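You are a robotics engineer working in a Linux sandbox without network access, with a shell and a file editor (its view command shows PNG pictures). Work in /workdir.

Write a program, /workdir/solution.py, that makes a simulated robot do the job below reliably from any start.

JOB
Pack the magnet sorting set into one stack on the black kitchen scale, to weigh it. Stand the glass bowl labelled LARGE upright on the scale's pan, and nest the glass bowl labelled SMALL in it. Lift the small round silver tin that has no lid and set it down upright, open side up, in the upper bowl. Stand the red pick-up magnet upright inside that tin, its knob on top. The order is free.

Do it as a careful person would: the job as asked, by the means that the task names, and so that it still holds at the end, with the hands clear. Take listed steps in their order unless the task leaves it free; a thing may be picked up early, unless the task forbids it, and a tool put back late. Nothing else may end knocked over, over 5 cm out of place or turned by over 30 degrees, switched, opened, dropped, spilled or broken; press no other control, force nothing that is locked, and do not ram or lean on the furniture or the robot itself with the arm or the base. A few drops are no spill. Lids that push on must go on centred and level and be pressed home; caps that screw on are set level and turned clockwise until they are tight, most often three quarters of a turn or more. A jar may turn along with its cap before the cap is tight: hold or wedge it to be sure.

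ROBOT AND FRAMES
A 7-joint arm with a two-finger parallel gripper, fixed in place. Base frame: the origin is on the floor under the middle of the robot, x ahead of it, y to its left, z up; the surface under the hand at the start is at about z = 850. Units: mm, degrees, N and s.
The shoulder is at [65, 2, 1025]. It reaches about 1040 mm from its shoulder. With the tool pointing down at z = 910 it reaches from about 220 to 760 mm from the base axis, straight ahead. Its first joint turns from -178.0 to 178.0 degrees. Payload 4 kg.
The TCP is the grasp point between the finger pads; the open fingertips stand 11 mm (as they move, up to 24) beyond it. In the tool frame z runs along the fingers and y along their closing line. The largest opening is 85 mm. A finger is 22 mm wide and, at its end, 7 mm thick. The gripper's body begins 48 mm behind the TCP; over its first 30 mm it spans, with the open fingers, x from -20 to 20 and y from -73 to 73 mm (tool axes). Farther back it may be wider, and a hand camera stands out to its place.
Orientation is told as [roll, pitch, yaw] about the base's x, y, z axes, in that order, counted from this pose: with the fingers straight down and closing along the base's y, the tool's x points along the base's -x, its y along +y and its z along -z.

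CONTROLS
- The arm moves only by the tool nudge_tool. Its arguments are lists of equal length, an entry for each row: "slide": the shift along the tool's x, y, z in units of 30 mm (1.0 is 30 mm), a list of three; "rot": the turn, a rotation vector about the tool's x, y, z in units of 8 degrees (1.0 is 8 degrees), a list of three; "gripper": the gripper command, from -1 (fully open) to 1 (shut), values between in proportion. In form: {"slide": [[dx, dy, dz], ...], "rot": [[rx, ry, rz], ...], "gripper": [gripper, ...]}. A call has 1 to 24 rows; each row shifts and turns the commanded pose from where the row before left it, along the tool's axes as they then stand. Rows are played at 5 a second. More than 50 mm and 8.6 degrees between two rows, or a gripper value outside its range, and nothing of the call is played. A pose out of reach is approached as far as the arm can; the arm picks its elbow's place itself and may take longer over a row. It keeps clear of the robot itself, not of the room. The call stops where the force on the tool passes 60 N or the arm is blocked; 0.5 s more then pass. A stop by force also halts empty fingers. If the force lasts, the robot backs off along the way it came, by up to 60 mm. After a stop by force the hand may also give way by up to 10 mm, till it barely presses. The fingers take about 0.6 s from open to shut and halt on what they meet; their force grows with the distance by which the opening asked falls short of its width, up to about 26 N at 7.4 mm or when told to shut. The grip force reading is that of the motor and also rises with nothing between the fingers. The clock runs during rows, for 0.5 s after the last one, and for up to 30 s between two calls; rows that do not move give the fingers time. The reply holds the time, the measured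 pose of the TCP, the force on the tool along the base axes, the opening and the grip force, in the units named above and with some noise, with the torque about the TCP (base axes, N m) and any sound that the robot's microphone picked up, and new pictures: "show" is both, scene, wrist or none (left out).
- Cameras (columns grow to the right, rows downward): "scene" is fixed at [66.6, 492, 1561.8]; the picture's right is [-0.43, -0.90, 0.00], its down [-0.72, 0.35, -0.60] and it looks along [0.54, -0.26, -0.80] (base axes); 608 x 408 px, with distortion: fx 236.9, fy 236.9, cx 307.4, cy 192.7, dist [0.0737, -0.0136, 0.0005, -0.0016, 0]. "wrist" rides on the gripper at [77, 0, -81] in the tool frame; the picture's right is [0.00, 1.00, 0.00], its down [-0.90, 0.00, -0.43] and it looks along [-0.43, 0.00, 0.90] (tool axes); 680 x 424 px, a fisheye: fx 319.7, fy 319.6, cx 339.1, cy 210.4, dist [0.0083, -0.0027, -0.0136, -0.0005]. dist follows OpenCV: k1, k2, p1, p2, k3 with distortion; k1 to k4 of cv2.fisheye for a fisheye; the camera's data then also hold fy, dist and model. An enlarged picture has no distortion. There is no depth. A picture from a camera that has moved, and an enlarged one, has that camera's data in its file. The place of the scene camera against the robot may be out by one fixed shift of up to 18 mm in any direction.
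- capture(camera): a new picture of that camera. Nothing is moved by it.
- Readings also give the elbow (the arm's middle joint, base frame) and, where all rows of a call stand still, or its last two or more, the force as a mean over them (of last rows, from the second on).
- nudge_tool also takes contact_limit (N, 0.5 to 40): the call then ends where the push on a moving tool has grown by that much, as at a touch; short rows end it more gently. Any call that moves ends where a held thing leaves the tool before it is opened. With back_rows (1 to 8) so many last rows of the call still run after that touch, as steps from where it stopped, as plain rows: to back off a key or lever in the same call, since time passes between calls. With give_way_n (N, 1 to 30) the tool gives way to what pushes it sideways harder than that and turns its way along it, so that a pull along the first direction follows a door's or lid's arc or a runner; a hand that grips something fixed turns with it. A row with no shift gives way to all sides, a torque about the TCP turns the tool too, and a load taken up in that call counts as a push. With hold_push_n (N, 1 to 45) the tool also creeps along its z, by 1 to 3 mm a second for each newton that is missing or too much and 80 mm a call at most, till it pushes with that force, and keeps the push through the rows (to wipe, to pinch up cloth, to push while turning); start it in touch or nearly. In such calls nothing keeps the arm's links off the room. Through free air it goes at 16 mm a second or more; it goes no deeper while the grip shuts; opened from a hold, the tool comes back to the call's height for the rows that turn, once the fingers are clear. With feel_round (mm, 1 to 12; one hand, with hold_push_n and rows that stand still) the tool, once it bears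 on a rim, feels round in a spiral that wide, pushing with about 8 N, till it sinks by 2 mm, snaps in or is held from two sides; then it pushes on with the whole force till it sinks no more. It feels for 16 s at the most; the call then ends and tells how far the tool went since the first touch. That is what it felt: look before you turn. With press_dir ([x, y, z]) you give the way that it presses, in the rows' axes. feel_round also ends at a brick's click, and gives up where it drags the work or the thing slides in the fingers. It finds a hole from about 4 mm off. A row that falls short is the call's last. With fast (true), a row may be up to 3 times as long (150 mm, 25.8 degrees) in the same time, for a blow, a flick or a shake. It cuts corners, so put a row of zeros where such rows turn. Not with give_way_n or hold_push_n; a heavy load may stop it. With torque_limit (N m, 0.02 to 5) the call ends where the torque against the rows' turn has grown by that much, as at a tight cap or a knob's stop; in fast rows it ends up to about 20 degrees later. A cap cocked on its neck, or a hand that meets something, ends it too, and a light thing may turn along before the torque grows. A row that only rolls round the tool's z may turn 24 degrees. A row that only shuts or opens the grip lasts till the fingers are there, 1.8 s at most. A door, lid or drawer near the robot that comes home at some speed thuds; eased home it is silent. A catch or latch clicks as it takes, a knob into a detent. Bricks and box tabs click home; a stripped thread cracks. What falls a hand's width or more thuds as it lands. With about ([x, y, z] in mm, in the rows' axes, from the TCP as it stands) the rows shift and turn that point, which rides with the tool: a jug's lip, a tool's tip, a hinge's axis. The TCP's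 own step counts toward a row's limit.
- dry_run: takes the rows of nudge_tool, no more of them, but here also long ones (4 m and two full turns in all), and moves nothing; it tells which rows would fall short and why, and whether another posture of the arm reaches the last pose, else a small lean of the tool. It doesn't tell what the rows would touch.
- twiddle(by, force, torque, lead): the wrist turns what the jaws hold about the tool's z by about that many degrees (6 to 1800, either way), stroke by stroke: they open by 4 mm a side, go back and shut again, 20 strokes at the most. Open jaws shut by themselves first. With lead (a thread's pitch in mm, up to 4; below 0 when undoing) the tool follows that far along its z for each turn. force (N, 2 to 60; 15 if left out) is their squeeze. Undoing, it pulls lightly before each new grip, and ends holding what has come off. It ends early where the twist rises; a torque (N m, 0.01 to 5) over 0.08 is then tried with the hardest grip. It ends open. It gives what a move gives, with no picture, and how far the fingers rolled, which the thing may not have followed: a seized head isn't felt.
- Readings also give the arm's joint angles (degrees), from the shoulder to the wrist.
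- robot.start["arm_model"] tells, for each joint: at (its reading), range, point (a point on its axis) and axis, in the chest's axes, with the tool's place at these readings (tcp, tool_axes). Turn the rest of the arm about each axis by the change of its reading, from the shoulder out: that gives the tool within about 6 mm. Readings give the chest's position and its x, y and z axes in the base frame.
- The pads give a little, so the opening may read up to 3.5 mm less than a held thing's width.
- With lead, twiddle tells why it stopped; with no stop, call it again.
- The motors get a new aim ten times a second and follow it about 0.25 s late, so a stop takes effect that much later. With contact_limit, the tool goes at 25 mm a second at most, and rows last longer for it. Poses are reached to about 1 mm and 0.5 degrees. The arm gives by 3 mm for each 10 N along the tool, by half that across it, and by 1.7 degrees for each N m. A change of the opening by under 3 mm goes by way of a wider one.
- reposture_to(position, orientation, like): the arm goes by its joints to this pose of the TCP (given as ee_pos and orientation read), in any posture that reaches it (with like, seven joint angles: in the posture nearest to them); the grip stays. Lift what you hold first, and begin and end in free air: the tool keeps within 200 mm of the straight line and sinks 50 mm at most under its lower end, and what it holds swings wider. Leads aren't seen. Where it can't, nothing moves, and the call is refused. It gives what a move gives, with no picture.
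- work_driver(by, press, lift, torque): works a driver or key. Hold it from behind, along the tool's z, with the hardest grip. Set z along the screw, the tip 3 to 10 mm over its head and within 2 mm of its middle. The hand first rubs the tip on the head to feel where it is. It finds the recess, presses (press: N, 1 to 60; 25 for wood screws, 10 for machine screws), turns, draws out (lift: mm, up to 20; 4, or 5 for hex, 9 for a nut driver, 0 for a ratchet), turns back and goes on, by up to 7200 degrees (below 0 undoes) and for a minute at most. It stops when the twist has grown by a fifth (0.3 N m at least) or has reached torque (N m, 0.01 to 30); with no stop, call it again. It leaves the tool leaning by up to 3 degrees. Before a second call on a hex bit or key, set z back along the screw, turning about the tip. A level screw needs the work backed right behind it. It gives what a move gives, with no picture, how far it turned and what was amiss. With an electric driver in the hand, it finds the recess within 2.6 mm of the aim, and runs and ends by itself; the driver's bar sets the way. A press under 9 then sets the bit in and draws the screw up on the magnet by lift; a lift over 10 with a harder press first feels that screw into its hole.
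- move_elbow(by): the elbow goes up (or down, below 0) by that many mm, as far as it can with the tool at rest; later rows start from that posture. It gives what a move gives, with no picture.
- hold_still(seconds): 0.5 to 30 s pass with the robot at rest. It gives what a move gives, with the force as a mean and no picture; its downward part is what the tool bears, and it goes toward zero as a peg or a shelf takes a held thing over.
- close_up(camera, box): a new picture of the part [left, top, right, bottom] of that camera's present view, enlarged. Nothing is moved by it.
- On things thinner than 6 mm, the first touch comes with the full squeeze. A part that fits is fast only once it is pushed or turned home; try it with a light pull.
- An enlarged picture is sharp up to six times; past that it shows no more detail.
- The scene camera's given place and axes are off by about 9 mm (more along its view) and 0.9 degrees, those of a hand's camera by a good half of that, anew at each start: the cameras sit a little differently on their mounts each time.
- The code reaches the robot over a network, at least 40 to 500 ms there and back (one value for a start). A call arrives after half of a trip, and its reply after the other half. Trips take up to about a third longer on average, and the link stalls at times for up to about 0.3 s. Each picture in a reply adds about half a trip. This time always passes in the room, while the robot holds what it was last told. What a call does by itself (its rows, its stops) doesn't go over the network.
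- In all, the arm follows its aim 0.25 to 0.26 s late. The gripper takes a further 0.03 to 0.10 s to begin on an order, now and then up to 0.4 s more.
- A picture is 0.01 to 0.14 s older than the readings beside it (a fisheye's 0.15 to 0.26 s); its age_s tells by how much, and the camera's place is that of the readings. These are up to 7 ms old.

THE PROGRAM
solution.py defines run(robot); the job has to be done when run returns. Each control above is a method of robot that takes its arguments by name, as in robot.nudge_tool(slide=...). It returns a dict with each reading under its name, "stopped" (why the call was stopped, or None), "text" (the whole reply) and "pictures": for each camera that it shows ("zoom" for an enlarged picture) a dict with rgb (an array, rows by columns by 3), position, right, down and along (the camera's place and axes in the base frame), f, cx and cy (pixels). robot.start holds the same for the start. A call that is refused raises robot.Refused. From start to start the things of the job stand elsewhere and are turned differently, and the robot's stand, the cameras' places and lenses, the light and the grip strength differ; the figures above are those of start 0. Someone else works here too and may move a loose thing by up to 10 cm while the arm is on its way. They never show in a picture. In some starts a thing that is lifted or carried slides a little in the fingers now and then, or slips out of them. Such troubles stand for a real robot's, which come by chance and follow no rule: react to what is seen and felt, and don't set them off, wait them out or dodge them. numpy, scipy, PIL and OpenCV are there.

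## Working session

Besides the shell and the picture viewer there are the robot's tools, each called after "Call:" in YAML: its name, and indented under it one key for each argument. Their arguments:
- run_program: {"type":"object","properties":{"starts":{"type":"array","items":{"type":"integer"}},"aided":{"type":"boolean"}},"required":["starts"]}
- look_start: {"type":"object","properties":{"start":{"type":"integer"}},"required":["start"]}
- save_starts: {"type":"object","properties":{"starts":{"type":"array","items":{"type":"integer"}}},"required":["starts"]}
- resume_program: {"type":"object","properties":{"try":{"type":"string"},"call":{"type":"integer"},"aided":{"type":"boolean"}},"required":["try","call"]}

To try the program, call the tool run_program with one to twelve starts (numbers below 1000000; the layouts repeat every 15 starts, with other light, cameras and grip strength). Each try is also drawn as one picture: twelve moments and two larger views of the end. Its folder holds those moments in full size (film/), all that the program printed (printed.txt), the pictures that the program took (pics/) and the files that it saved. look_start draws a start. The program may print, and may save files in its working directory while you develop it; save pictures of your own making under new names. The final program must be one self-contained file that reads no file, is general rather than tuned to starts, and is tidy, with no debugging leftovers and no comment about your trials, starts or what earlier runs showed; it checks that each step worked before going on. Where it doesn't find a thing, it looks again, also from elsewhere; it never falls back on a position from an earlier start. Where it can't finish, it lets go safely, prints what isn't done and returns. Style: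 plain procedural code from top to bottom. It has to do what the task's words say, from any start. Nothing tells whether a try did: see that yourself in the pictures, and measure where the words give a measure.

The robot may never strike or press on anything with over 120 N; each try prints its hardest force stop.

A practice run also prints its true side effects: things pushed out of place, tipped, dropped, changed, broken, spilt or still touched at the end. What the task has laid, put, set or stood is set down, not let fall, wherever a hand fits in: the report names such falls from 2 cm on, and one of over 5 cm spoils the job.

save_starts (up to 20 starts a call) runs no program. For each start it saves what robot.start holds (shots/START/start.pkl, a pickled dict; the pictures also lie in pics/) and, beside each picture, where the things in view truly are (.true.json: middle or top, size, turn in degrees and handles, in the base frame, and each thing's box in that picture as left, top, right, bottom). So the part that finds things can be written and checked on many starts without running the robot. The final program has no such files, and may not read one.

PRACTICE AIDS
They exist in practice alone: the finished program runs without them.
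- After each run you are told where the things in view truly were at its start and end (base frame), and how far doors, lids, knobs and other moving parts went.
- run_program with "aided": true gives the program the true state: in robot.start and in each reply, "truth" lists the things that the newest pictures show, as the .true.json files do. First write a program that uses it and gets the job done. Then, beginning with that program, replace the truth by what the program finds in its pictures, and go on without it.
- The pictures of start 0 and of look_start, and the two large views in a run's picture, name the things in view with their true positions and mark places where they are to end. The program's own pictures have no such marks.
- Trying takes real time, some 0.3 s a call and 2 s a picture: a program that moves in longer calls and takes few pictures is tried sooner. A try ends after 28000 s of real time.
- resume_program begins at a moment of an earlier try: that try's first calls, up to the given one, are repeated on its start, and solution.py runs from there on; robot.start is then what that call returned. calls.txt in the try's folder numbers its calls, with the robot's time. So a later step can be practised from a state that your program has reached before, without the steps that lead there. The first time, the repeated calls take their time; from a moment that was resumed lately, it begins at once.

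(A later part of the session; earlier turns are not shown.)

```bash
cd /workdir; sed -n 660,1311p solution.py | head -c 29500
```

```text
    return True


def rise(robot):
    """Draw the empty hand back along its fingers, then up till it clears all things of the set."""
    if state["tcp"][2] < CLEAR_Z - 50:
        move(robot, state["tcp"] - 30 * state["tool"][:, 2], step=15)
    if state["tcp"][2] < CLEAR_Z - 10:
        above = np.r_[state["tcp"][:2], CLEAR_Z]
        while not in_reach(above, state["tool"]):
            above = above - 5 * level_way(heading(above))
        move(robot, above)


def fly(robot, position, tool):
    """Take the empty hand to a pose well above the desk."""
    rise(robot)
    return move(robot, position, tool) or reposture(robot, position, tool)


def set_grip(robot, width):
    """Open the fingers to a width; 0 shuts them with the full force."""
    state["grip"] = float(np.clip(1 - width / 42.7, -1, 1))
    note(robot.nudge_tool(slide=[[0, 0, 0]], rot=[[0, 0, 0]], gripper=[state["grip"]]))


def view_pose(view):
    x, y, z, yaw, pitch = view
    return np.array([x, y, z], float), hand(leaning(yaw, pitch), yaw)


def look_pose(point, distance, lean=0, twist=0):
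    """The hand pointing at a point from a distance, leaning as far as the reach demands."""
    for more in range(0, 45, 3):
        back = leaning(heading(point), -lean - more)
        position = point + distance * back
        tool = hand(back, heading(point) - 90 + twist)
        if in_reach(position + 8 * UP, tool):
            break
    return position, tool


# ---------------------------------------------------------------- taking pictures

def with_hand(pic):
    return dict(pic, tcp=state["tcp"], tool=state["tool"], opening=state["opening"])


def snap(robot):
    """A picture of the hand camera, taken once the arm has settled."""
    reply = note(robot.nudge_tool(slide=[[0, 0, 0]], rot=[[0, 0, 0]], gripper=[state["grip"]], show="wrist"))
    return with_hand(reply["pictures"]["wrist"])


def enlarged(robot, pic, point, radius):
    """A close-up of what lies within a radius of a point; the picture itself if the point is out of view."""
    size = np.array(pic["rgb"].shape[1::-1])
    middle = project(pic, point)
    half = max(20.0, radius * pic["f"] / np.linalg.norm(point - camera_pose(pic)[0]))
    if np.any(middle < 0) or np.any(middle > size):
        return pic
    box = np.r_[np.maximum(middle - half, 0), np.minimum(middle + half, size)]
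    return with_hand(robot.close_up(camera="wrist", box=box.astype(int).tolist())["pictures"]["zoom"])


def close_view(robot, pic, name, thing):
    shape = SHAPES[name]
    return enlarged(robot, pic, thing["centre"] + thing["axis"] * shape["above"] / 2, shape["zoom"])


def survey(robot):
    """Look over the desk, and learn the camera's seat and colours from those pictures."""
    set_grip(robot, 90)
    reposture(robot, *view_pose(CENTRAL_VIEWS[0]))
    state["survey"] = []
    for view in CENTRAL_VIEWS:
        fly(robot, *view_pose(view))
        state["survey"].append(snap(robot))
    calibrate(state["survey"])
    learn_colour_cast(state["survey"])


# ---------------------------------------------------------------- finding things

def ring_of(name):
    return TIN_RING if name == "tin" else BOWL_RING


def refit(pic, name, thing, reach=6, heights=(0,), least=0.55, level=False):
    """Measure a thing anew that is expected near a known pose; None if it isn't seen there."""
    if name == "magnet":
        middle = project(pic, thing["centre"] + 28 * thing["axis"])
        blobs = sorted(red_blobs(pic), key=lambda blob: np.linalg.norm(blob[0] - middle))[:1]
        fits = [fit_magnet(pic, outline, thing["centre"], thing["axis"], [0.1] * 5) for _, outline in blobs]
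    else:
        levels = thing["centre"][2] + np.array(heights)
        guesses = search_ring(pic, ring_of(name), thing["centre"], reach, levels, [thing["axis"]], 2)
        fits = [fit_ring(pic, ring_of(name), centre, axis, level) for _, centre, axis in guesses]
    fits = [fit for fit in fits if fit["quality"] > least and apart(fit["centre"], thing["centre"]) < reach + 4
            and min(heights) - 6 < fit["centre"][2] - thing["centre"][2] < max(heights) + 6]
    return max(fits, key=lambda fit: fit["quality"], default=None)


def rough_fits(pic, name, near):
    """Poses of things like this one within a hand's breadth or so of a point, the best first."""
    if name == "magnet":
        fits = magnets_in(pic, near, 150, PAN + 25 if in_bowl(name, near) else DESK)
    else:
        heights = DESK + SHAPES[name]["below"] + np.array([0, 6, 12, 18, 27, 36, 44])
        fits = []
        for axes in ([UP], leaning_axes(12, 24)):
            if not any(fit["quality"] > 0.8 for fit in fits):
                guesses = search_ring(pic, ring_of(name), near, 125, heights, axes, 4)
                fits += [fit_ring(pic, ring_of(name), centre, axis) for _, centre, axis in guesses]
                fits = [fit for fit in fits if not is_other_bowl(name, fit)]
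    fits = [fit for fit in fits
            if fit["quality"] > 0.45 and apart(fit["centre"], near) < 170 and has_footing(name, fit)]
    return sorted(fits, key=lambda fit: -fit["quality"])


def in_bowl(name, point):
    return any(apart(point, known[bowl]["centre"]) < 55 for bowl in BOWLS if bowl in known and bowl != name)


def has_footing(name, thing):
    """Whether a thing in this pose could rest on the desk, on something flat, or in a bowl."""
    highest = PAN + 10 + 0.4 * min(tilt_of(thing["axis"]), 45) + 40 * in_bowl(name, thing["centre"])
    return DESK - 12 < foot_of(name, thing)[2] < highest


def is_other_bowl(name, fit):
    other = known.get({"LARGE": "SMALL", "SMALL": "LARGE"}.get(name))
    return other is not None and np.linalg.norm(other["centre"] - fit["centre"]) < 7


def clear_word(scores):
    word = max(scores, key=scores.get)
    return word if scores[word] > 0.68 and scores[word] - min(scores.values()) > 0.12 else None


def word_on(robot, pic, bowl):
    """The word on a bowl's label; if it can't be read from here, the label is looked at face on."""
    for last_try in (False, True):
        scores, way = read_label(pic, bowl)
        if clear_word(scores):
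            return clear_word(scores)
        if not last_try:
            camera_side = np.degrees(np.arctan2(-way[1], -way[0]))
            twist = (camera_side + 180 - heading(bowl["centre"])) % 360 - 270
            fly(robot, *look_pose(bowl["centre"], 100, twist=np.clip(twist, -240, 60)))
            pic = close_view(robot, snap(robot), "LARGE", bowl)
    return None


def inspect(robot, name, place):
    """Look closely at and around a place; true if the thing is there, and then its pose is known."""
    if name == "scale":
        return inspect_scale(robot, place)
    for _ in range(2):
        fly(robot, *look_pose(np.r_[place[:2], DESK + 50], 125, lean=10 if name in BOWLS else 0))
        pic = snap(robot)
        fits = rough_fits(pic if name in BOWLS else enlarged(robot, pic, np.r_[place[:2], PAN], 140), name, place)
        if not fits or apart(fits[0]["centre"], place) < 30:
            break
        place = fits[0]["centre"]
    for rough in fits[:2]:
        zoom = close_view(robot, pic, name, rough)
        fit = refit(zoom, name, rough, heights=(-6, 0, 6), least=0.7)
        if fit is None:
            continue
        if tilt_of(fit["axis"]) < 5:
            fit = {"centre": fit["centre"] + 0.6 * SHAPES[name]["above"] * (fit["axis"] - UP), "axis": UP}
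        if name in BOWLS:
            other = "SMALL" if name == "LARGE" else "LARGE"
            word = word_on(robot, zoom, fit)
            if word == other and other not in state["done"]:
                known[other] = fit
            if word == other or (word is None and other not in known):
                return False
        known[name] = fit
        return True
    return False


def see_scale(pic, near, least=0.6):
    """Update the pan's place from a picture; true if the scale is seen near a point."""
    score, middle, way = scale_score(pic)
    if score < least or apart(middle, near) > 140:
        return False
    known["scale"] = {"centre": pan_middle(pic, middle, way), "axis": UP}
    return True


def inspect_scale(robot, place):
    for _ in range(2):
        fly(robot, *look_pose(np.r_[place[:2], PAN], 185))
        if not see_scale(snap(robot), place):
            return False
        if apart(known["scale"]["centre"], place) < 35:
            break
        place = known["scale"]["centre"]
    return True


def find(robot, name):
    """Look where a thing was last seen, then where the survey suggests, then over the desk from all sides."""
    if name in known and inspect(robot, name, known[name]["centre"]):
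        return True
    last = known.pop(name, None)
    if last is None and any(inspect(robot, name, place) for place in sightings(name, state["survey"])):
        return True
    near = (last or known.get("scale") or {"centre": state["tcp"]})["centre"]
    tried = []
    for view in sorted(CENTRAL_VIEWS + OUTER_VIEWS, key=lambda view: apart(view, near)):
        fly(robot, *view_pose(view))
        for place in sightings(name, [snap(robot)]):
            if sum(apart(place, other) < 30 for other in tried) < 2:
                tried.append(place)
                if inspect(robot, name, place):
                    return True
    return False


# ---------------------------------------------------------------- picking up

def obstacles(name):
    """The other things of the set as upright cylinders: middle, radius and top."""
    found = []
    for other in STACK:
        if other != name and other in known:
            thing, shape = known[other], SHAPES[other]
            slant = np.sin(np.radians(min(tilt_of(thing["axis"]), 90)))
            middle = thing["centre"] + thing["axis"] * shape["above"] / 2
            top = thing["centre"][2] + max(0, shape["above"] * thing["axis"][2]) + slant * shape["radius"]
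            found.append((middle, shape["radius"] + slant * shape["above"] / 2, top))
    return found


def grasp_pose(name, thing, azimuth, lean):
    """The hand on a thing: across the tin or the magnet's knob, or astride a bowl's wall, closing along the azimuth."""
    shape, axis = SHAPES[name], thing["axis"]
    tool = tipping(axis) @ hand(leaning(azimuth, -lean), azimuth - 90)
    point = thing["centre"] + shape["above"] * axis - shape["wall"] * tipping(axis) @ level_way(azimuth)
    return point + tool[:, 2] * (shape["overlap"] - tip_length(shape["held"][1] - 4)), tool


def hand_clearance(name, position, tool, opening):
    """The least gap between the hand and the other things."""
    half, tip = opening / 2, tip_length(opening)
    outline = [(half + 8, tip), (half + 14, tip - 25), (half + 26, tip - 36), (half / 2 + 56, -46)]
    fingers = [(x, side * y, z) for x in (-13, 13) for side in (-1, 1) for y, z in outline]
    housing = [(x, y, z) for x in (-40, 40, 100) for y in (-35, 0, 35) for z in (-60, -110, -170)]
    points = position + np.array(fingers + housing) @ tool.T
    gaps = [max(apart(point, middle) - radius, point[2] - top)
            for middle, radius, top in obstacles(name) for point in points]
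    return min(gaps, default=100.0)


def choose_grasp(name, thing, avoid=()):
    """The azimuth and lean of a grasp that is in reach, clear of other things and easy on the arm."""
    def cost(grasp):
        position, tool = grasp_pose(name, thing, *grasp)
        reached = in_reach(position, tool) and in_reach(position - 45 * tool[:, 2], tool)
        return (abs(grasp[0] - ahead) + 6 * grasp[1] + 2 * tilt_of(-tool[:, 2]) + 1000 * (not reached)
                + 12 * max(0.0, 15 - hand_clearance(name, position, tool, SHAPES[name]["open"]))
                + sum(60 * (abs(grasp[0] - azimuth) < 20) for azimuth in avoid))

    ahead = heading(thing["centre"])
    leans = (13, 20, 28) if name in BOWLS else (0,)
    return min([(ahead + twist, lean) for twist in range(-135, 61, 15) for lean in leans], key=cost)


def holds(name):
    low, high = SHAPES[name]["held"]
    return low < state["opening"] < high


def take_as_held(name, centre, axis):
    """Keep a gripped thing's pose in the tool's axes; the pads set it straight across them."""
    lean = np.radians(SHAPES[name]["lean"])
    along = np.cos(lean) * unit(axis[[0, 2]])
    state["held"] = state["gripped"] = {"centre": np.array([centre[0], SHAPES[name]["wall"] * np.cos(lean), centre[2]]),
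                                        "axis": np.array([along[0], np.sin(lean), along[1]])}


def still_there(robot, name):
    """Look whether a thing lies where it is believed to."""
    fit = refit(close_view(robot, snap(robot), name, known[name]), name, known[name])
    return fit is not None and np.linalg.norm(fit["centre"] - known[name]["centre"]) < 6


def pick(robot, name, wary):
    """Go down to a thing that has just been found and grip it; true if it is in the fingers.

    If wary, it looks on the way whether the thing is still there; otherwise it goes by touch alone.
    """
    grasp = choose_grasp(name, known[name], state["missed"][name])
    position, tool = grasp_pose(name, known[name], *grasp)
    set_grip(robot, SHAPES[name]["open"])
    rise(robot)
    if not move(robot, position - 45 * tool[:, 2], tool, step=25, within=1.5):
        state["missed"][name].append(grasp[0])
        return False
    if wary and not still_there(robot, name):
        return False
    if not move(robot, position, tool, step=5, within=1.0, contact_limit=4):
        state["missed"][name].append(grasp[0])
        return False
    if wary and not still_there(robot, name):
        return False
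    snug_position, snug_tool = grasp_pose(name, known[name], grasp[0], SHAPES[name]["lean"])
    take_as_held(name, (known[name]["centre"] - snug_position) @ snug_tool + (position - state["tcp"]) @ tool,
                 known[name]["axis"] @ snug_tool)
    set_grip(robot, 0)
    if not holds(name):
        state["missed"][name].append(grasp[0])
        let_go(robot, name)
        return False
    return True


# ---------------------------------------------------------------- carrying and setting down

def held_pose():
    """Where the held thing is now."""
    held, tool = state["held"], state["tool"]
    return {"centre": state["tcp"] + tool @ held["centre"], "axis": tool @ held["axis"]}


def foot_of(name, thing):
    return thing["centre"] - SHAPES[name]["below"] * thing["axis"]


def upright_pose(name, foot, twist=0):
    """The pose of the hand that makes the held thing stand upright on this point."""
    tool = hand(UP, heading(foot) - 90 + twist)
    tool = tipping(tool @ state["held"]["axis"]).T @ tool
    return foot + SHAPES[name]["below"] * UP - tool @ state["held"]["centre"], tool


def sagged_bowl(pic):
    """The held bowl's pose that best matches its rim: it can slide down, and then droop and swing about the pinch."""
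    gripped = state["gripped"]
    grid = np.mgrid[-2:24:2, -2:41:2, -30:31:2].reshape(3, -1)
    slide, droop, swing = grid[:, np.hypot(grid[1], grid[2]) < 8 + 2.5 * grid[0]]
    turns = Rotation.from_rotvec(np.stack([droop, swing, 0 * slide], -1), degrees=True).as_matrix()
    pinch = gripped["centre"] - BOWL["wall"] * unit(np.cross([1, 0, 0], gripped["axis"]))
    rim = gripped["centre"] + BOWL_RING["radius"] * spokes(gripped["axis"], 60)
    rims = pinch + (rim - pinch) @ turns.transpose(0, 2, 1) + slide[:, None, None] * [0, 0, 1]
    pixels = project(pic, pic["tcp"] + rims @ pic["tool"].T)
    seen = sample(free_view(pic), pixels)
    score = (sample(dark_lines(pic), pixels) * seen).sum(1) / np.maximum(seen.sum(1), 25)
    best = np.argmax(score - 0.002 * (np.abs(slide) + np.abs(droop) + np.abs(swing)))
    if score[best] < 0.5:
        return state["held"]
    if np.hypot(droop[best], swing[best]) < 5:
        return dict(gripped, centre=gripped["centre"] + [0, 0, max(0, slide[best] + droop[best] - 1)])
    return {"centre": rims[best].mean(0), "axis": turns[best] @ gripped["axis"]}


def shifted_magnet(pic):
    """The held magnet's pose that best matches its stem's lower edge: it can slide, and rock between the pads."""
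    gripped, (radius, height) = state["gripped"], MAGNET_PROFILE[0]
    bright, green, _ = hues(pic["rgb"], 1.5)
    red = np.sqrt(bright) * np.clip(0.6 - green, 0, 1)
    shifts = np.mgrid[:1, -8:8.1:0.25, -3:12.1:0.5].reshape(3, -1).T
    middles = gripped["centre"] + height * gripped["axis"] + shifts[:, None]
    out = np.array([way for way in spokes(UP, 48) if way[0] > -0.4])
    inside, outside = (sample(red, project(pic, pic["tcp"] + (middles + r * out) @ pic["tool"].T)).mean(1)
                       for r in (radius - 0.6, radius + 0.6))
    best = np.argmax(inside - outside)
    if inside[best] - outside[best] <= 0.55 * inside.max():
        return state["held"]
    axis = unit(gripped["axis"] - [0, shifts[best, 1] / (KNOB_HEIGHT - height), 0])
    return {"centre": middles[best, 0] - height * axis - [0, 0, 1], "axis": axis}


def still_held(robot, name, most_sag):
    """Look how the thing lies in the fingers now; false if it is gone, or has turned in them too far."""
    if name != "tin":
        pic = snap(robot)
        if holds(name) and name in BOWLS:
            state["held"] = sagged_bowl(pic)
        elif holds(name):
            state["held"] = shifted_magnet(close_view(robot, pic, name, held_pose()))
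    return holds(name) and angle_between(state["held"]["axis"], state["gripped"]["axis"]) < most_sag


def top_along(name, start, end):
    """The top of all that lies along a held thing's straight way."""
    way = np.linspace(start, end, 60)
    return max([PAN] + [top for middle, radius, top in obstacles(name)
                        if min(apart(point, middle) for point in way) < radius + SHAPES[name]["swept"] + 12])


def carry_height(name, start, end):
    """How high a thing's foot has to be on a straight way, even if it slides."""
    sag = angle_between(state["held"]["axis"], state["gripped"]["axis"])
    return top_along(name, start, end) + (28 if name in BOWLS else 20) + 0.6 * max(sag, tilt_of(held_pose()["axis"]))


def carry(robot, name, goal, most_sag):
    """Carry the held thing over a point: no higher than needed, so it goes up to the stack's height only next to it."""
    start = foot_of(name, held_pose())
    stand_off = BOWL["radius"] + SHAPES[name]["swept"] + 16
    stops = [goal + (start - goal) * stand_off / apart(start, goal)] if apart(start, goal) > stand_off + 20 else []
    for stop in stops + [goal]:
        for _ in range(3):
            foot = foot_of(name, held_pose())
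            height = max(carry_height(name, foot, stop), foot[2])
            if height < foot[2] + 5:
                break
            if not (glide(robot, state["tcp"] + (height - foot[2]) * UP, state["tool"], 10)
                    and still_held(robot, name, most_sag)):
                return False
        if not (glide(robot, *upright_pose(name, np.r_[stop[:2], height]), 20) and still_held(robot, name, most_sag)):
            return False
    return True


def seat_of(name):
    """Where a thing's foot is to stand on the stack."""
    under = known[(["scale"] + STACK)[STACK.index(name)]]
    return under["centre"] + {"LARGE": 0, "SMALL": -40, "tin": -49.5, "magnet": -14.5}[name] * under["axis"]


def base_unmoved(robot, name):
    """Whether the thing on which the held one is to stand is still seen in its place."""
    pic = snap(robot)
    if name == "LARGE":
        return see_scale(pic, known["scale"]["centre"], least=0.4)
    under = STACK[STACK.index(name) - 1]
    zoom = close_view(robot, pic, under, known[under])
    fit = refit(zoom, under, known[under], least=0.42, level=True)
    if fit is not None and under == "tin" and fit["quality"] > 0.7:
        known[under] = fit
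    return fit is not None or refit(zoom, under, known[under]) is not None


def lower(robot, name, seat):
    """Lower the held thing till it touches; a finger outside the upper bowl stays clear of the lower one's rim."""
    position, tool = upright_pose(name, seat)
    depth = position[2] - 45
    if name == "SMALL" and apart(seat, known["LARGE"]["centre"]) < 20:
        fingertip = min(tool[2] @ [x, -10, tip_length(0)] for x in (-11, 11))
        depth = max(depth, known["LARGE"]["centre"][2] + 3 - fingertip)
    glide(robot, np.r_[position[:2], depth], tool, 2, contact_limit=3)


def let_go(robot, name):
    """Open the fingers just enough and draw them away."""
    known[name] = held_pose()
    state["held"] = None
    set_grip(robot, SHAPES[name]["loose"])
    rise(robot)


def set_down(robot, name, foot):
    """Set the held thing down on a free place."""
    if carry(robot, name, foot, 180):
        move(robot, *upright_pose(name, foot + 25 * UP), step=10, contact_limit=4)
    if holds(name):
        lower(robot, name, np.r_[foot_of(name, held_pose())[:2], foot[2]])


def put_on_stack(robot, name, wary):
    """Carry the held thing to the stack and set it down there; it goes back to its old place if that can't be done."""
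    origin = foot_of(name, held_pose())
    if tilt_of(known[name]["axis"]) < 5 and origin[2] < PAN - 2:
        state["vacant"].append(origin)
    most_sag = MOST_SAG if wary else 2 * MOST_SAG
    if carry(robot, name, seat_of(name), most_sag) and (base_unmoved(robot, name) or not wary):
        seat = seat_of(name)
        move(robot, *upright_pose(name, np.r_[seat[:2], foot_of(name, held_pose())[2]]), step=15, within=1.5)
        if (move(robot, *upright_pose(name, seat + 26 * UP), step=10, within=1.5, contact_limit=4)
                and still_held(robot, name, most_sag)):
            move(robot, *upright_pose(name, seat + 25 * UP), step=5, within=0.8, contact_limit=4)
            lower(robot, name, seat)
            return
    if holds(name):
        set_down(robot, name, origin)


# ---------------------------------------------------------------- mishaps with the magnet

def press_home(robot):
    """The magnet clings to the tin's wall if it brushes it: push it down to the floor with the shut fingertips."""
    knob = known["magnet"]["centre"] + SHAPES["magnet"]["above"] * known["magnet"]["axis"]
    seated = seat_of("magnet")[2] + SHAPES["magnet"]["above"] + tip_length(0)
    set_grip(robot, 0)
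    above = knob + (tip_length(0) + 12) * UP
    if move(robot, above, hand(UP, heading(knob) - 90), step=15, within=1.0, contact_limit=4):
        glide(robot, np.r_[knob[:2], seated - 25], state["tool"], 2, contact_limit=35)
    rise(robot)


def knob_grasp(knob, lean, side):
    """The hand on the lying magnet's knob, with the camera at the knob's end (side 1) or at the foot's (-1)."""
    toward = np.degrees(np.arctan2(*known["magnet"]["axis"][1::-1]))
    yaw = heading(knob) + np.clip((toward + 90 * (1 + side) - heading(knob)) % 360, 15, 345)
    tool = hand(leaning(yaw + 180, lean), yaw)
    return knob - tool @ [0.15 * lean, 0, tip_length(2 * KNOB_RADIUS) - 8], tool


def room_for(position, tool):
    return hand_clearance("magnet", position, tool, KNOB_OPENING) if in_reach(position + 50 * UP, tool) else -100.0


def touch_down(robot, position, tool):
    """Come straight down to about a pose; true if the hand or what it holds touches there."""
    return (move(robot, position + 18 * UP, tool, step=10, within=1.5, contact_limit=4)
            and not glide(robot, position - 20 * UP, tool, 2, contact_limit=3))


def right_magnet(robot):
    """Grip the fallen magnet at a slant, turn the hand till it is upright, and stand it on a free place.

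    Where there is no room for the slant, it is gripped from above and laid out there for another go.
    """
    knob = known["magnet"]["centre"] + KNOB_HEIGHT * known["magnet"]["axis"]
    place = min(state["vacant"], default=knob - KNOB_RADIUS * UP,
                key=lambda foot: abs(apart(foot, SHOULDER) - 480) + 0.2 * apart(foot, knob))
    grasps = [(lean, *knob_grasp(knob, lean, side)) for lean, side in ((25, 1), (0, 1), (0, -1))]
    lean, position, tool = max(grasps, key=lambda grasp: min(room_for(*grasp[1:]), 5))
    in_hand = (knob - position) @ tool
    set_grip(robot, KNOB_OPENING)
    if not (fly(robot, position + 90 * UP, tool) and touch_down(robot, position, tool)):
        return
    move(robot, state["tcp"] + 2 * UP, tool, within=1.0)
    set_grip(robot, 0)
    clear = top_along("magnet", knob, place) + KNOB_HEIGHT + 20
    if holds("magnet") and move(robot, np.r_[knob[:2], clear] - tool @ in_hand, step=10):
        ways = heading(place) + np.array([-110, 110])
        laid = [(place + KNOB_RADIUS * UP, hand(UP, way)) for way in ways]
        stood = [(place + KNOB_HEIGHT * UP, hand(leaning(way, 90 - lean), way)) for way in ways]
        for poses in [stood, laid] if lean else [laid]:
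            point, tool = max(poses, key=lambda pose: room_for(pose[0] - pose[1] @ in_hand, pose[1]))
            arrived = move(robot, np.r_[place[:2], clear] - tool @ in_hand, tool, step=15)
            if (arrived and touch_down(robot, point - tool @ in_hand, tool)) or not holds("magnet"):
                break
    set_grip(robot, KNOB_OPENING)
    known["magnet"] = {"centre": state["tcp"] + state["tool"] @ in_hand, "axis": UP}
    rise(robot)


# ---------------------------------------------------------------- the job

def check_bowls(robot):
    """Look at the pan from the side, where two rims show apart; gives the bowls that stand there as they should."""
    set_grip(robot, 90)
    for looked_for_scale in (False, True):
        pan = known["scale"]["centre"]
        fly(robot, *look_pose(pan + 60 * UP, 130, lean=20, twist=60))
        zoom = enlarged(robot, snap(robot), pan + 60 * UP, 85)
        for count, heights in ((2, (67, 71)), (1, (55,))):
            name = BOWLS[count - 1]
            fit = refit(zoom, name, {"centre": pan, "axis": UP}, 30, heights, least=0.5)
            if fit is not None and tilt_of(fit["axis"]) < 7 and clear_word(read_label(zoom, fit)[0]) == name:
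                known["LARGE"] = {"centre": np.r_[fit["centre"][:2], PAN + 55], "axis": UP}
                known[name] = dict(fit, axis=UP)
                return BOWLS[:count]
        if looked_for_scale or not find(robot, "scale") or apart(known["scale"]["centre"], pan) < 15:
            return []


def check_contents(robot):
    """Look into the upper bowl; gives the tin and the magnet, as far as they stand upright in their places."""
    seat = seat_of("tin")
    set_grip(robot, 90)
    fly(robot, *look_pose(seat, 135))
    zoom = enlarged(robot, snap(robot), seat + 25 * UP, 42)
    tin = refit(zoom, "tin", {"centre": seat + SHAPES["tin"]["below"] * UP, "axis": UP}, 8, (-3, 0, 3))
    if tin is None or tilt_of(tin["axis"]) > 9:
        return []
    known["tin"] = dict(tin, axis=UP)
    magnet = refit(zoom, "magnet", {"centre": seat_of("magnet"), "axis": UP}, 3, (0, 14))
    if magnet is None or tilt_of(magnet["axis"]) > 9 or magnet["centre"][2] > seat_of("magnet")[2] + 6.5:
        return ["tin"]
    known["magnet"] = magnet
    return ["tin", "magnet"]


def check_stack(robot, name):
    """Note what stands on the scale now; a tin at its right height vouches for the bowls under it."""
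    contents = [] if name in BOWLS else check_contents(robot)
    state["done"] = BOWLS + contents if contents else check_bowls(robot)


def locate_set(robot):
    """Find the scale and each thing of the set, so that the hand can keep clear of them; true if the scale is found."""
    survey(robot)
    if not find(robot, "scale"):
        return False
    for name in STACK[::-1]:
        if name not in known:
            find(robot, name)
    return True


def build_stack(robot):
    """Add the next missing thing to the stack, till it is whole or nothing more can be done."""
    tries = dict.fromkeys(STACK + ["press"], 0)
    while len(state["done"]) < len(STACK):
        name = STACK[len(state["done"])]
        tries[name] += 1
        if tries[name] > 10:
            print(f"Could not place: {name}")
            return
        if not find(robot, name):
            print(f"Could not find: {name}")
            return
        thing, wary = known[name], tries[name] % 4 > 0
        if name == "magnet" and in_bowl(name, thing["centre"]):
            tries["press"] += 1
            if tries["press"] > 2 or tilt_of(thing["axis"]) > 30 or apart(thing["centre"], known["tin"]["centre"]) > 12:
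                print("The magnet clings to the tin out of its place, and one hand can't part them.")
                return
            press_home(robot)
            check_stack(robot, name)
        elif name == "magnet" and tilt_of(thing["axis"]) > 45:
            right_magnet(robot)
        elif pick(robot, name, wary):
            put_on_stack(robot, name, wary)
            if not holds(name):
                print(f"Slipped out of the fingers: {name}")
            let_go(robot, name)
            check_stack(robot, name)


def give_up(robot):
    """Lower whatever the fingers hold till it rests, and open them."""
    if state["grip"] == 1 and state["opening"] > 2:
        glide(robot, np.r_[state["tcp"][:2], DESK + 20], state["tool"], 4, contact_limit=3)
        set_grip(robot, state["opening"] + 12)
    rise(robot)


def run(robot):
    known.clear()
    state.update(mount=np.zeros(6), grip=-1.0, held=None, done=[], vacant=[], missed={name: [] for name in STACK})
    note(robot.start)
    try:
        if locate_set(robot):
            build_stack(robot)
        else:
            print("Could not find the scale.")
        fly(
```

```bash
cd /workdir; cat > /tmp/mont.py <<'E'
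import glob,os
from PIL import Image, ImageDraw
ds=sorted(glob.glob('runs/026_start*'))
W,H=300,300
M=Image.new('RGB',(4*W,3*H))
for i,d in enumerate(ds):
    z=sorted(glob.glob(d+'/pics/*zoom*.png'))
    im=Image.open(z[-1]).convert('RGB'); im.thumbnail((W,H))
    ImageDraw.Draw(im).text((4,4),os.path.basename(d),fill=(255,255,0))
    M.paste(im,((i%4)*W,(i//4)*H))
M.save('/workdir/dev/ends12.png')
z=sorted(glob.glob('runs/026_start111111/pics/*zoom*.png'))[-15:]
M=Image.new('RGB',(5*260,3*260))
for i,f in enumerate(z):
    im=Image.open(f).convert('RGB'); im.thumbnail((260,260))
    ImageDraw.Draw(im).text((4,4),os.path.basename(f),fill=(255,255,0))
    M.paste(im,((i%5)*260,(i//5)*260))
M.save('/workdir/dev/slip111111.png')
E
python3 /tmp/mont.py; cmp solution.py runs/026_start111111/solution.py && echo unchanged; grep -nE "open\(|pickle|truth|imwrite|\.save\(|start [0-9]" solution.py; tail -12 solution.py
```

```text
unchanged
    note(robot.start)
    try:
        if locate_set(robot):
            build_stack(robot)
        else:
            print("Could not find the scale.")
        fly(robot, *view_pose(CENTRAL_VIEWS[-1]))
    except robot.Refused as refusal:
        print(f"The robot refused a call: {refusal}")
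        give_up(robot)
    missing = STACK[len(state["done"]):]
    print("Not on the stack: " + ", ".join(missing) if missing else "The set stands in one stack on the scale.")
```

View /workdir/dev/ends12.png

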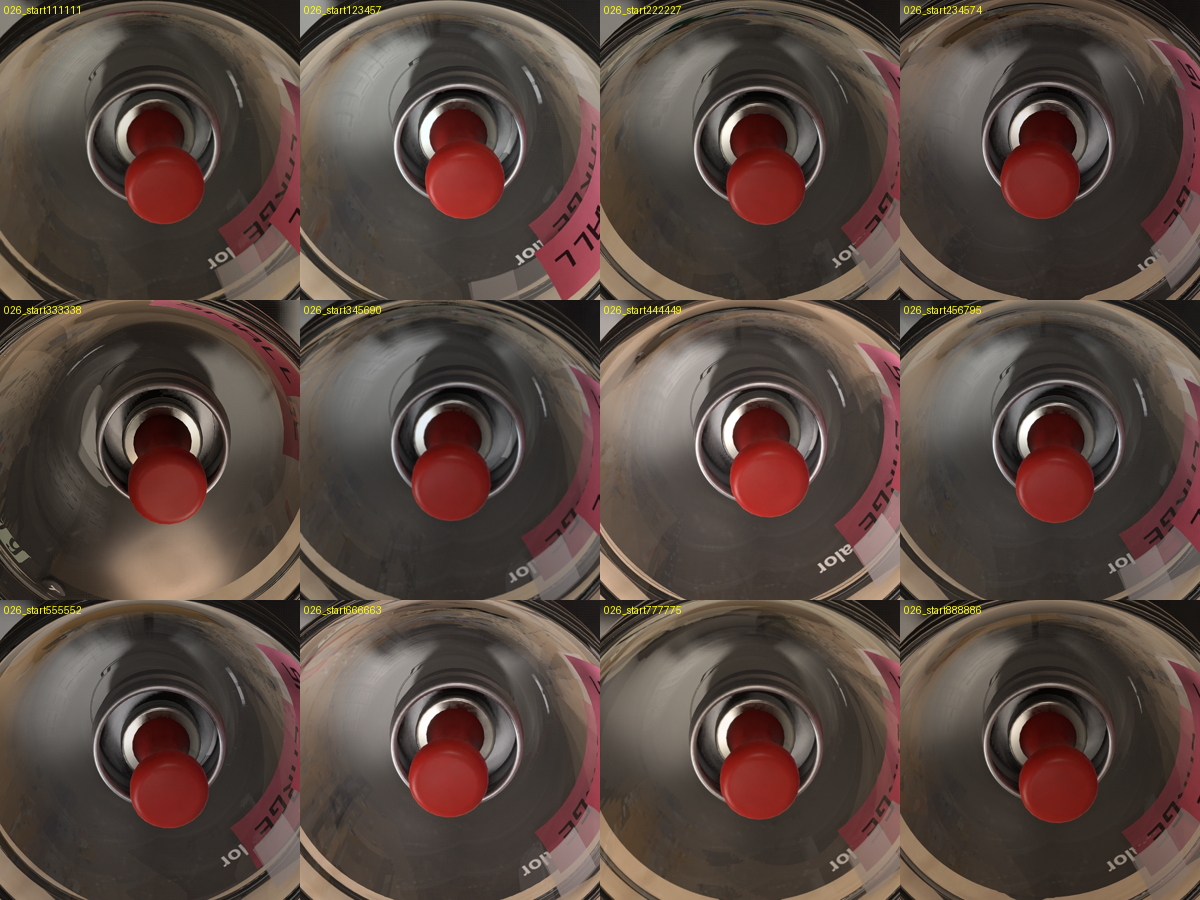

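View /workdir/dev/slip111111.png

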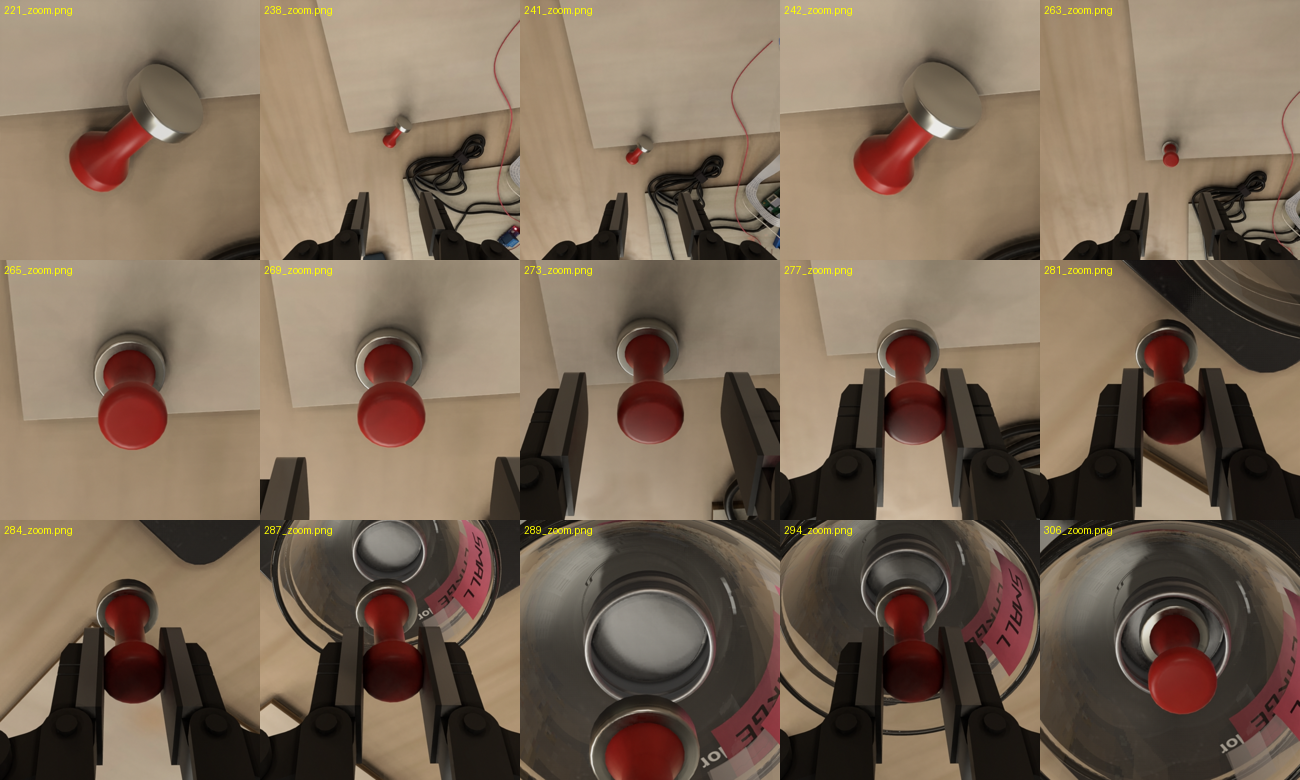

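```bash
cd /workdir; cat > /tmp/mont3.py <<'E'
import glob,os
from PIL import Image, ImageDraw
z=[f for f in sorted(glob.glob('runs/026_start111111/pics/*.png')) if 150<=int(os.path.basename(f)[:3])<=241 and 'zoom' in f]
print(len(z))
z=z[-20:]
M=Image.new('RGB',(5*260,4*260))
for i,f in enumerate(z):
    im=Image.open(f).convert('RGB'); im.thumbnail((260,260))
    ImageDraw.Draw(im).text((4,4),os.path.basename(f),fill=(255,255,0))
    M.paste(im,((i%5)*260,(i//5)*260))
M.save('/workdir/dev/slip111111b.png')
E
python3 /tmp/mont3.py
```

```text
16
```

View /workdir/dev/slip111111b.png

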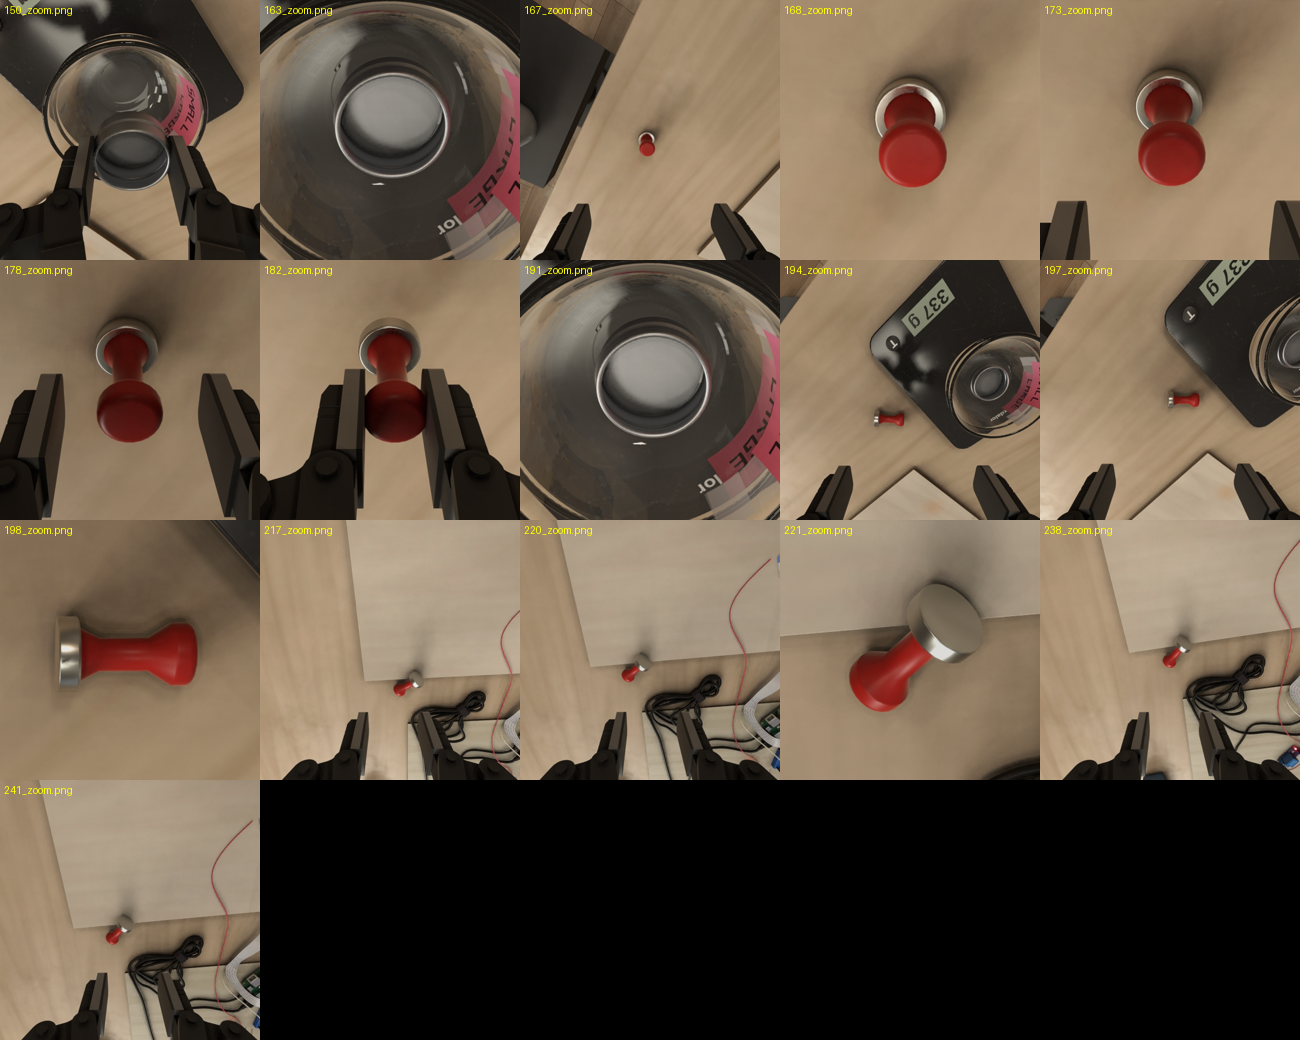

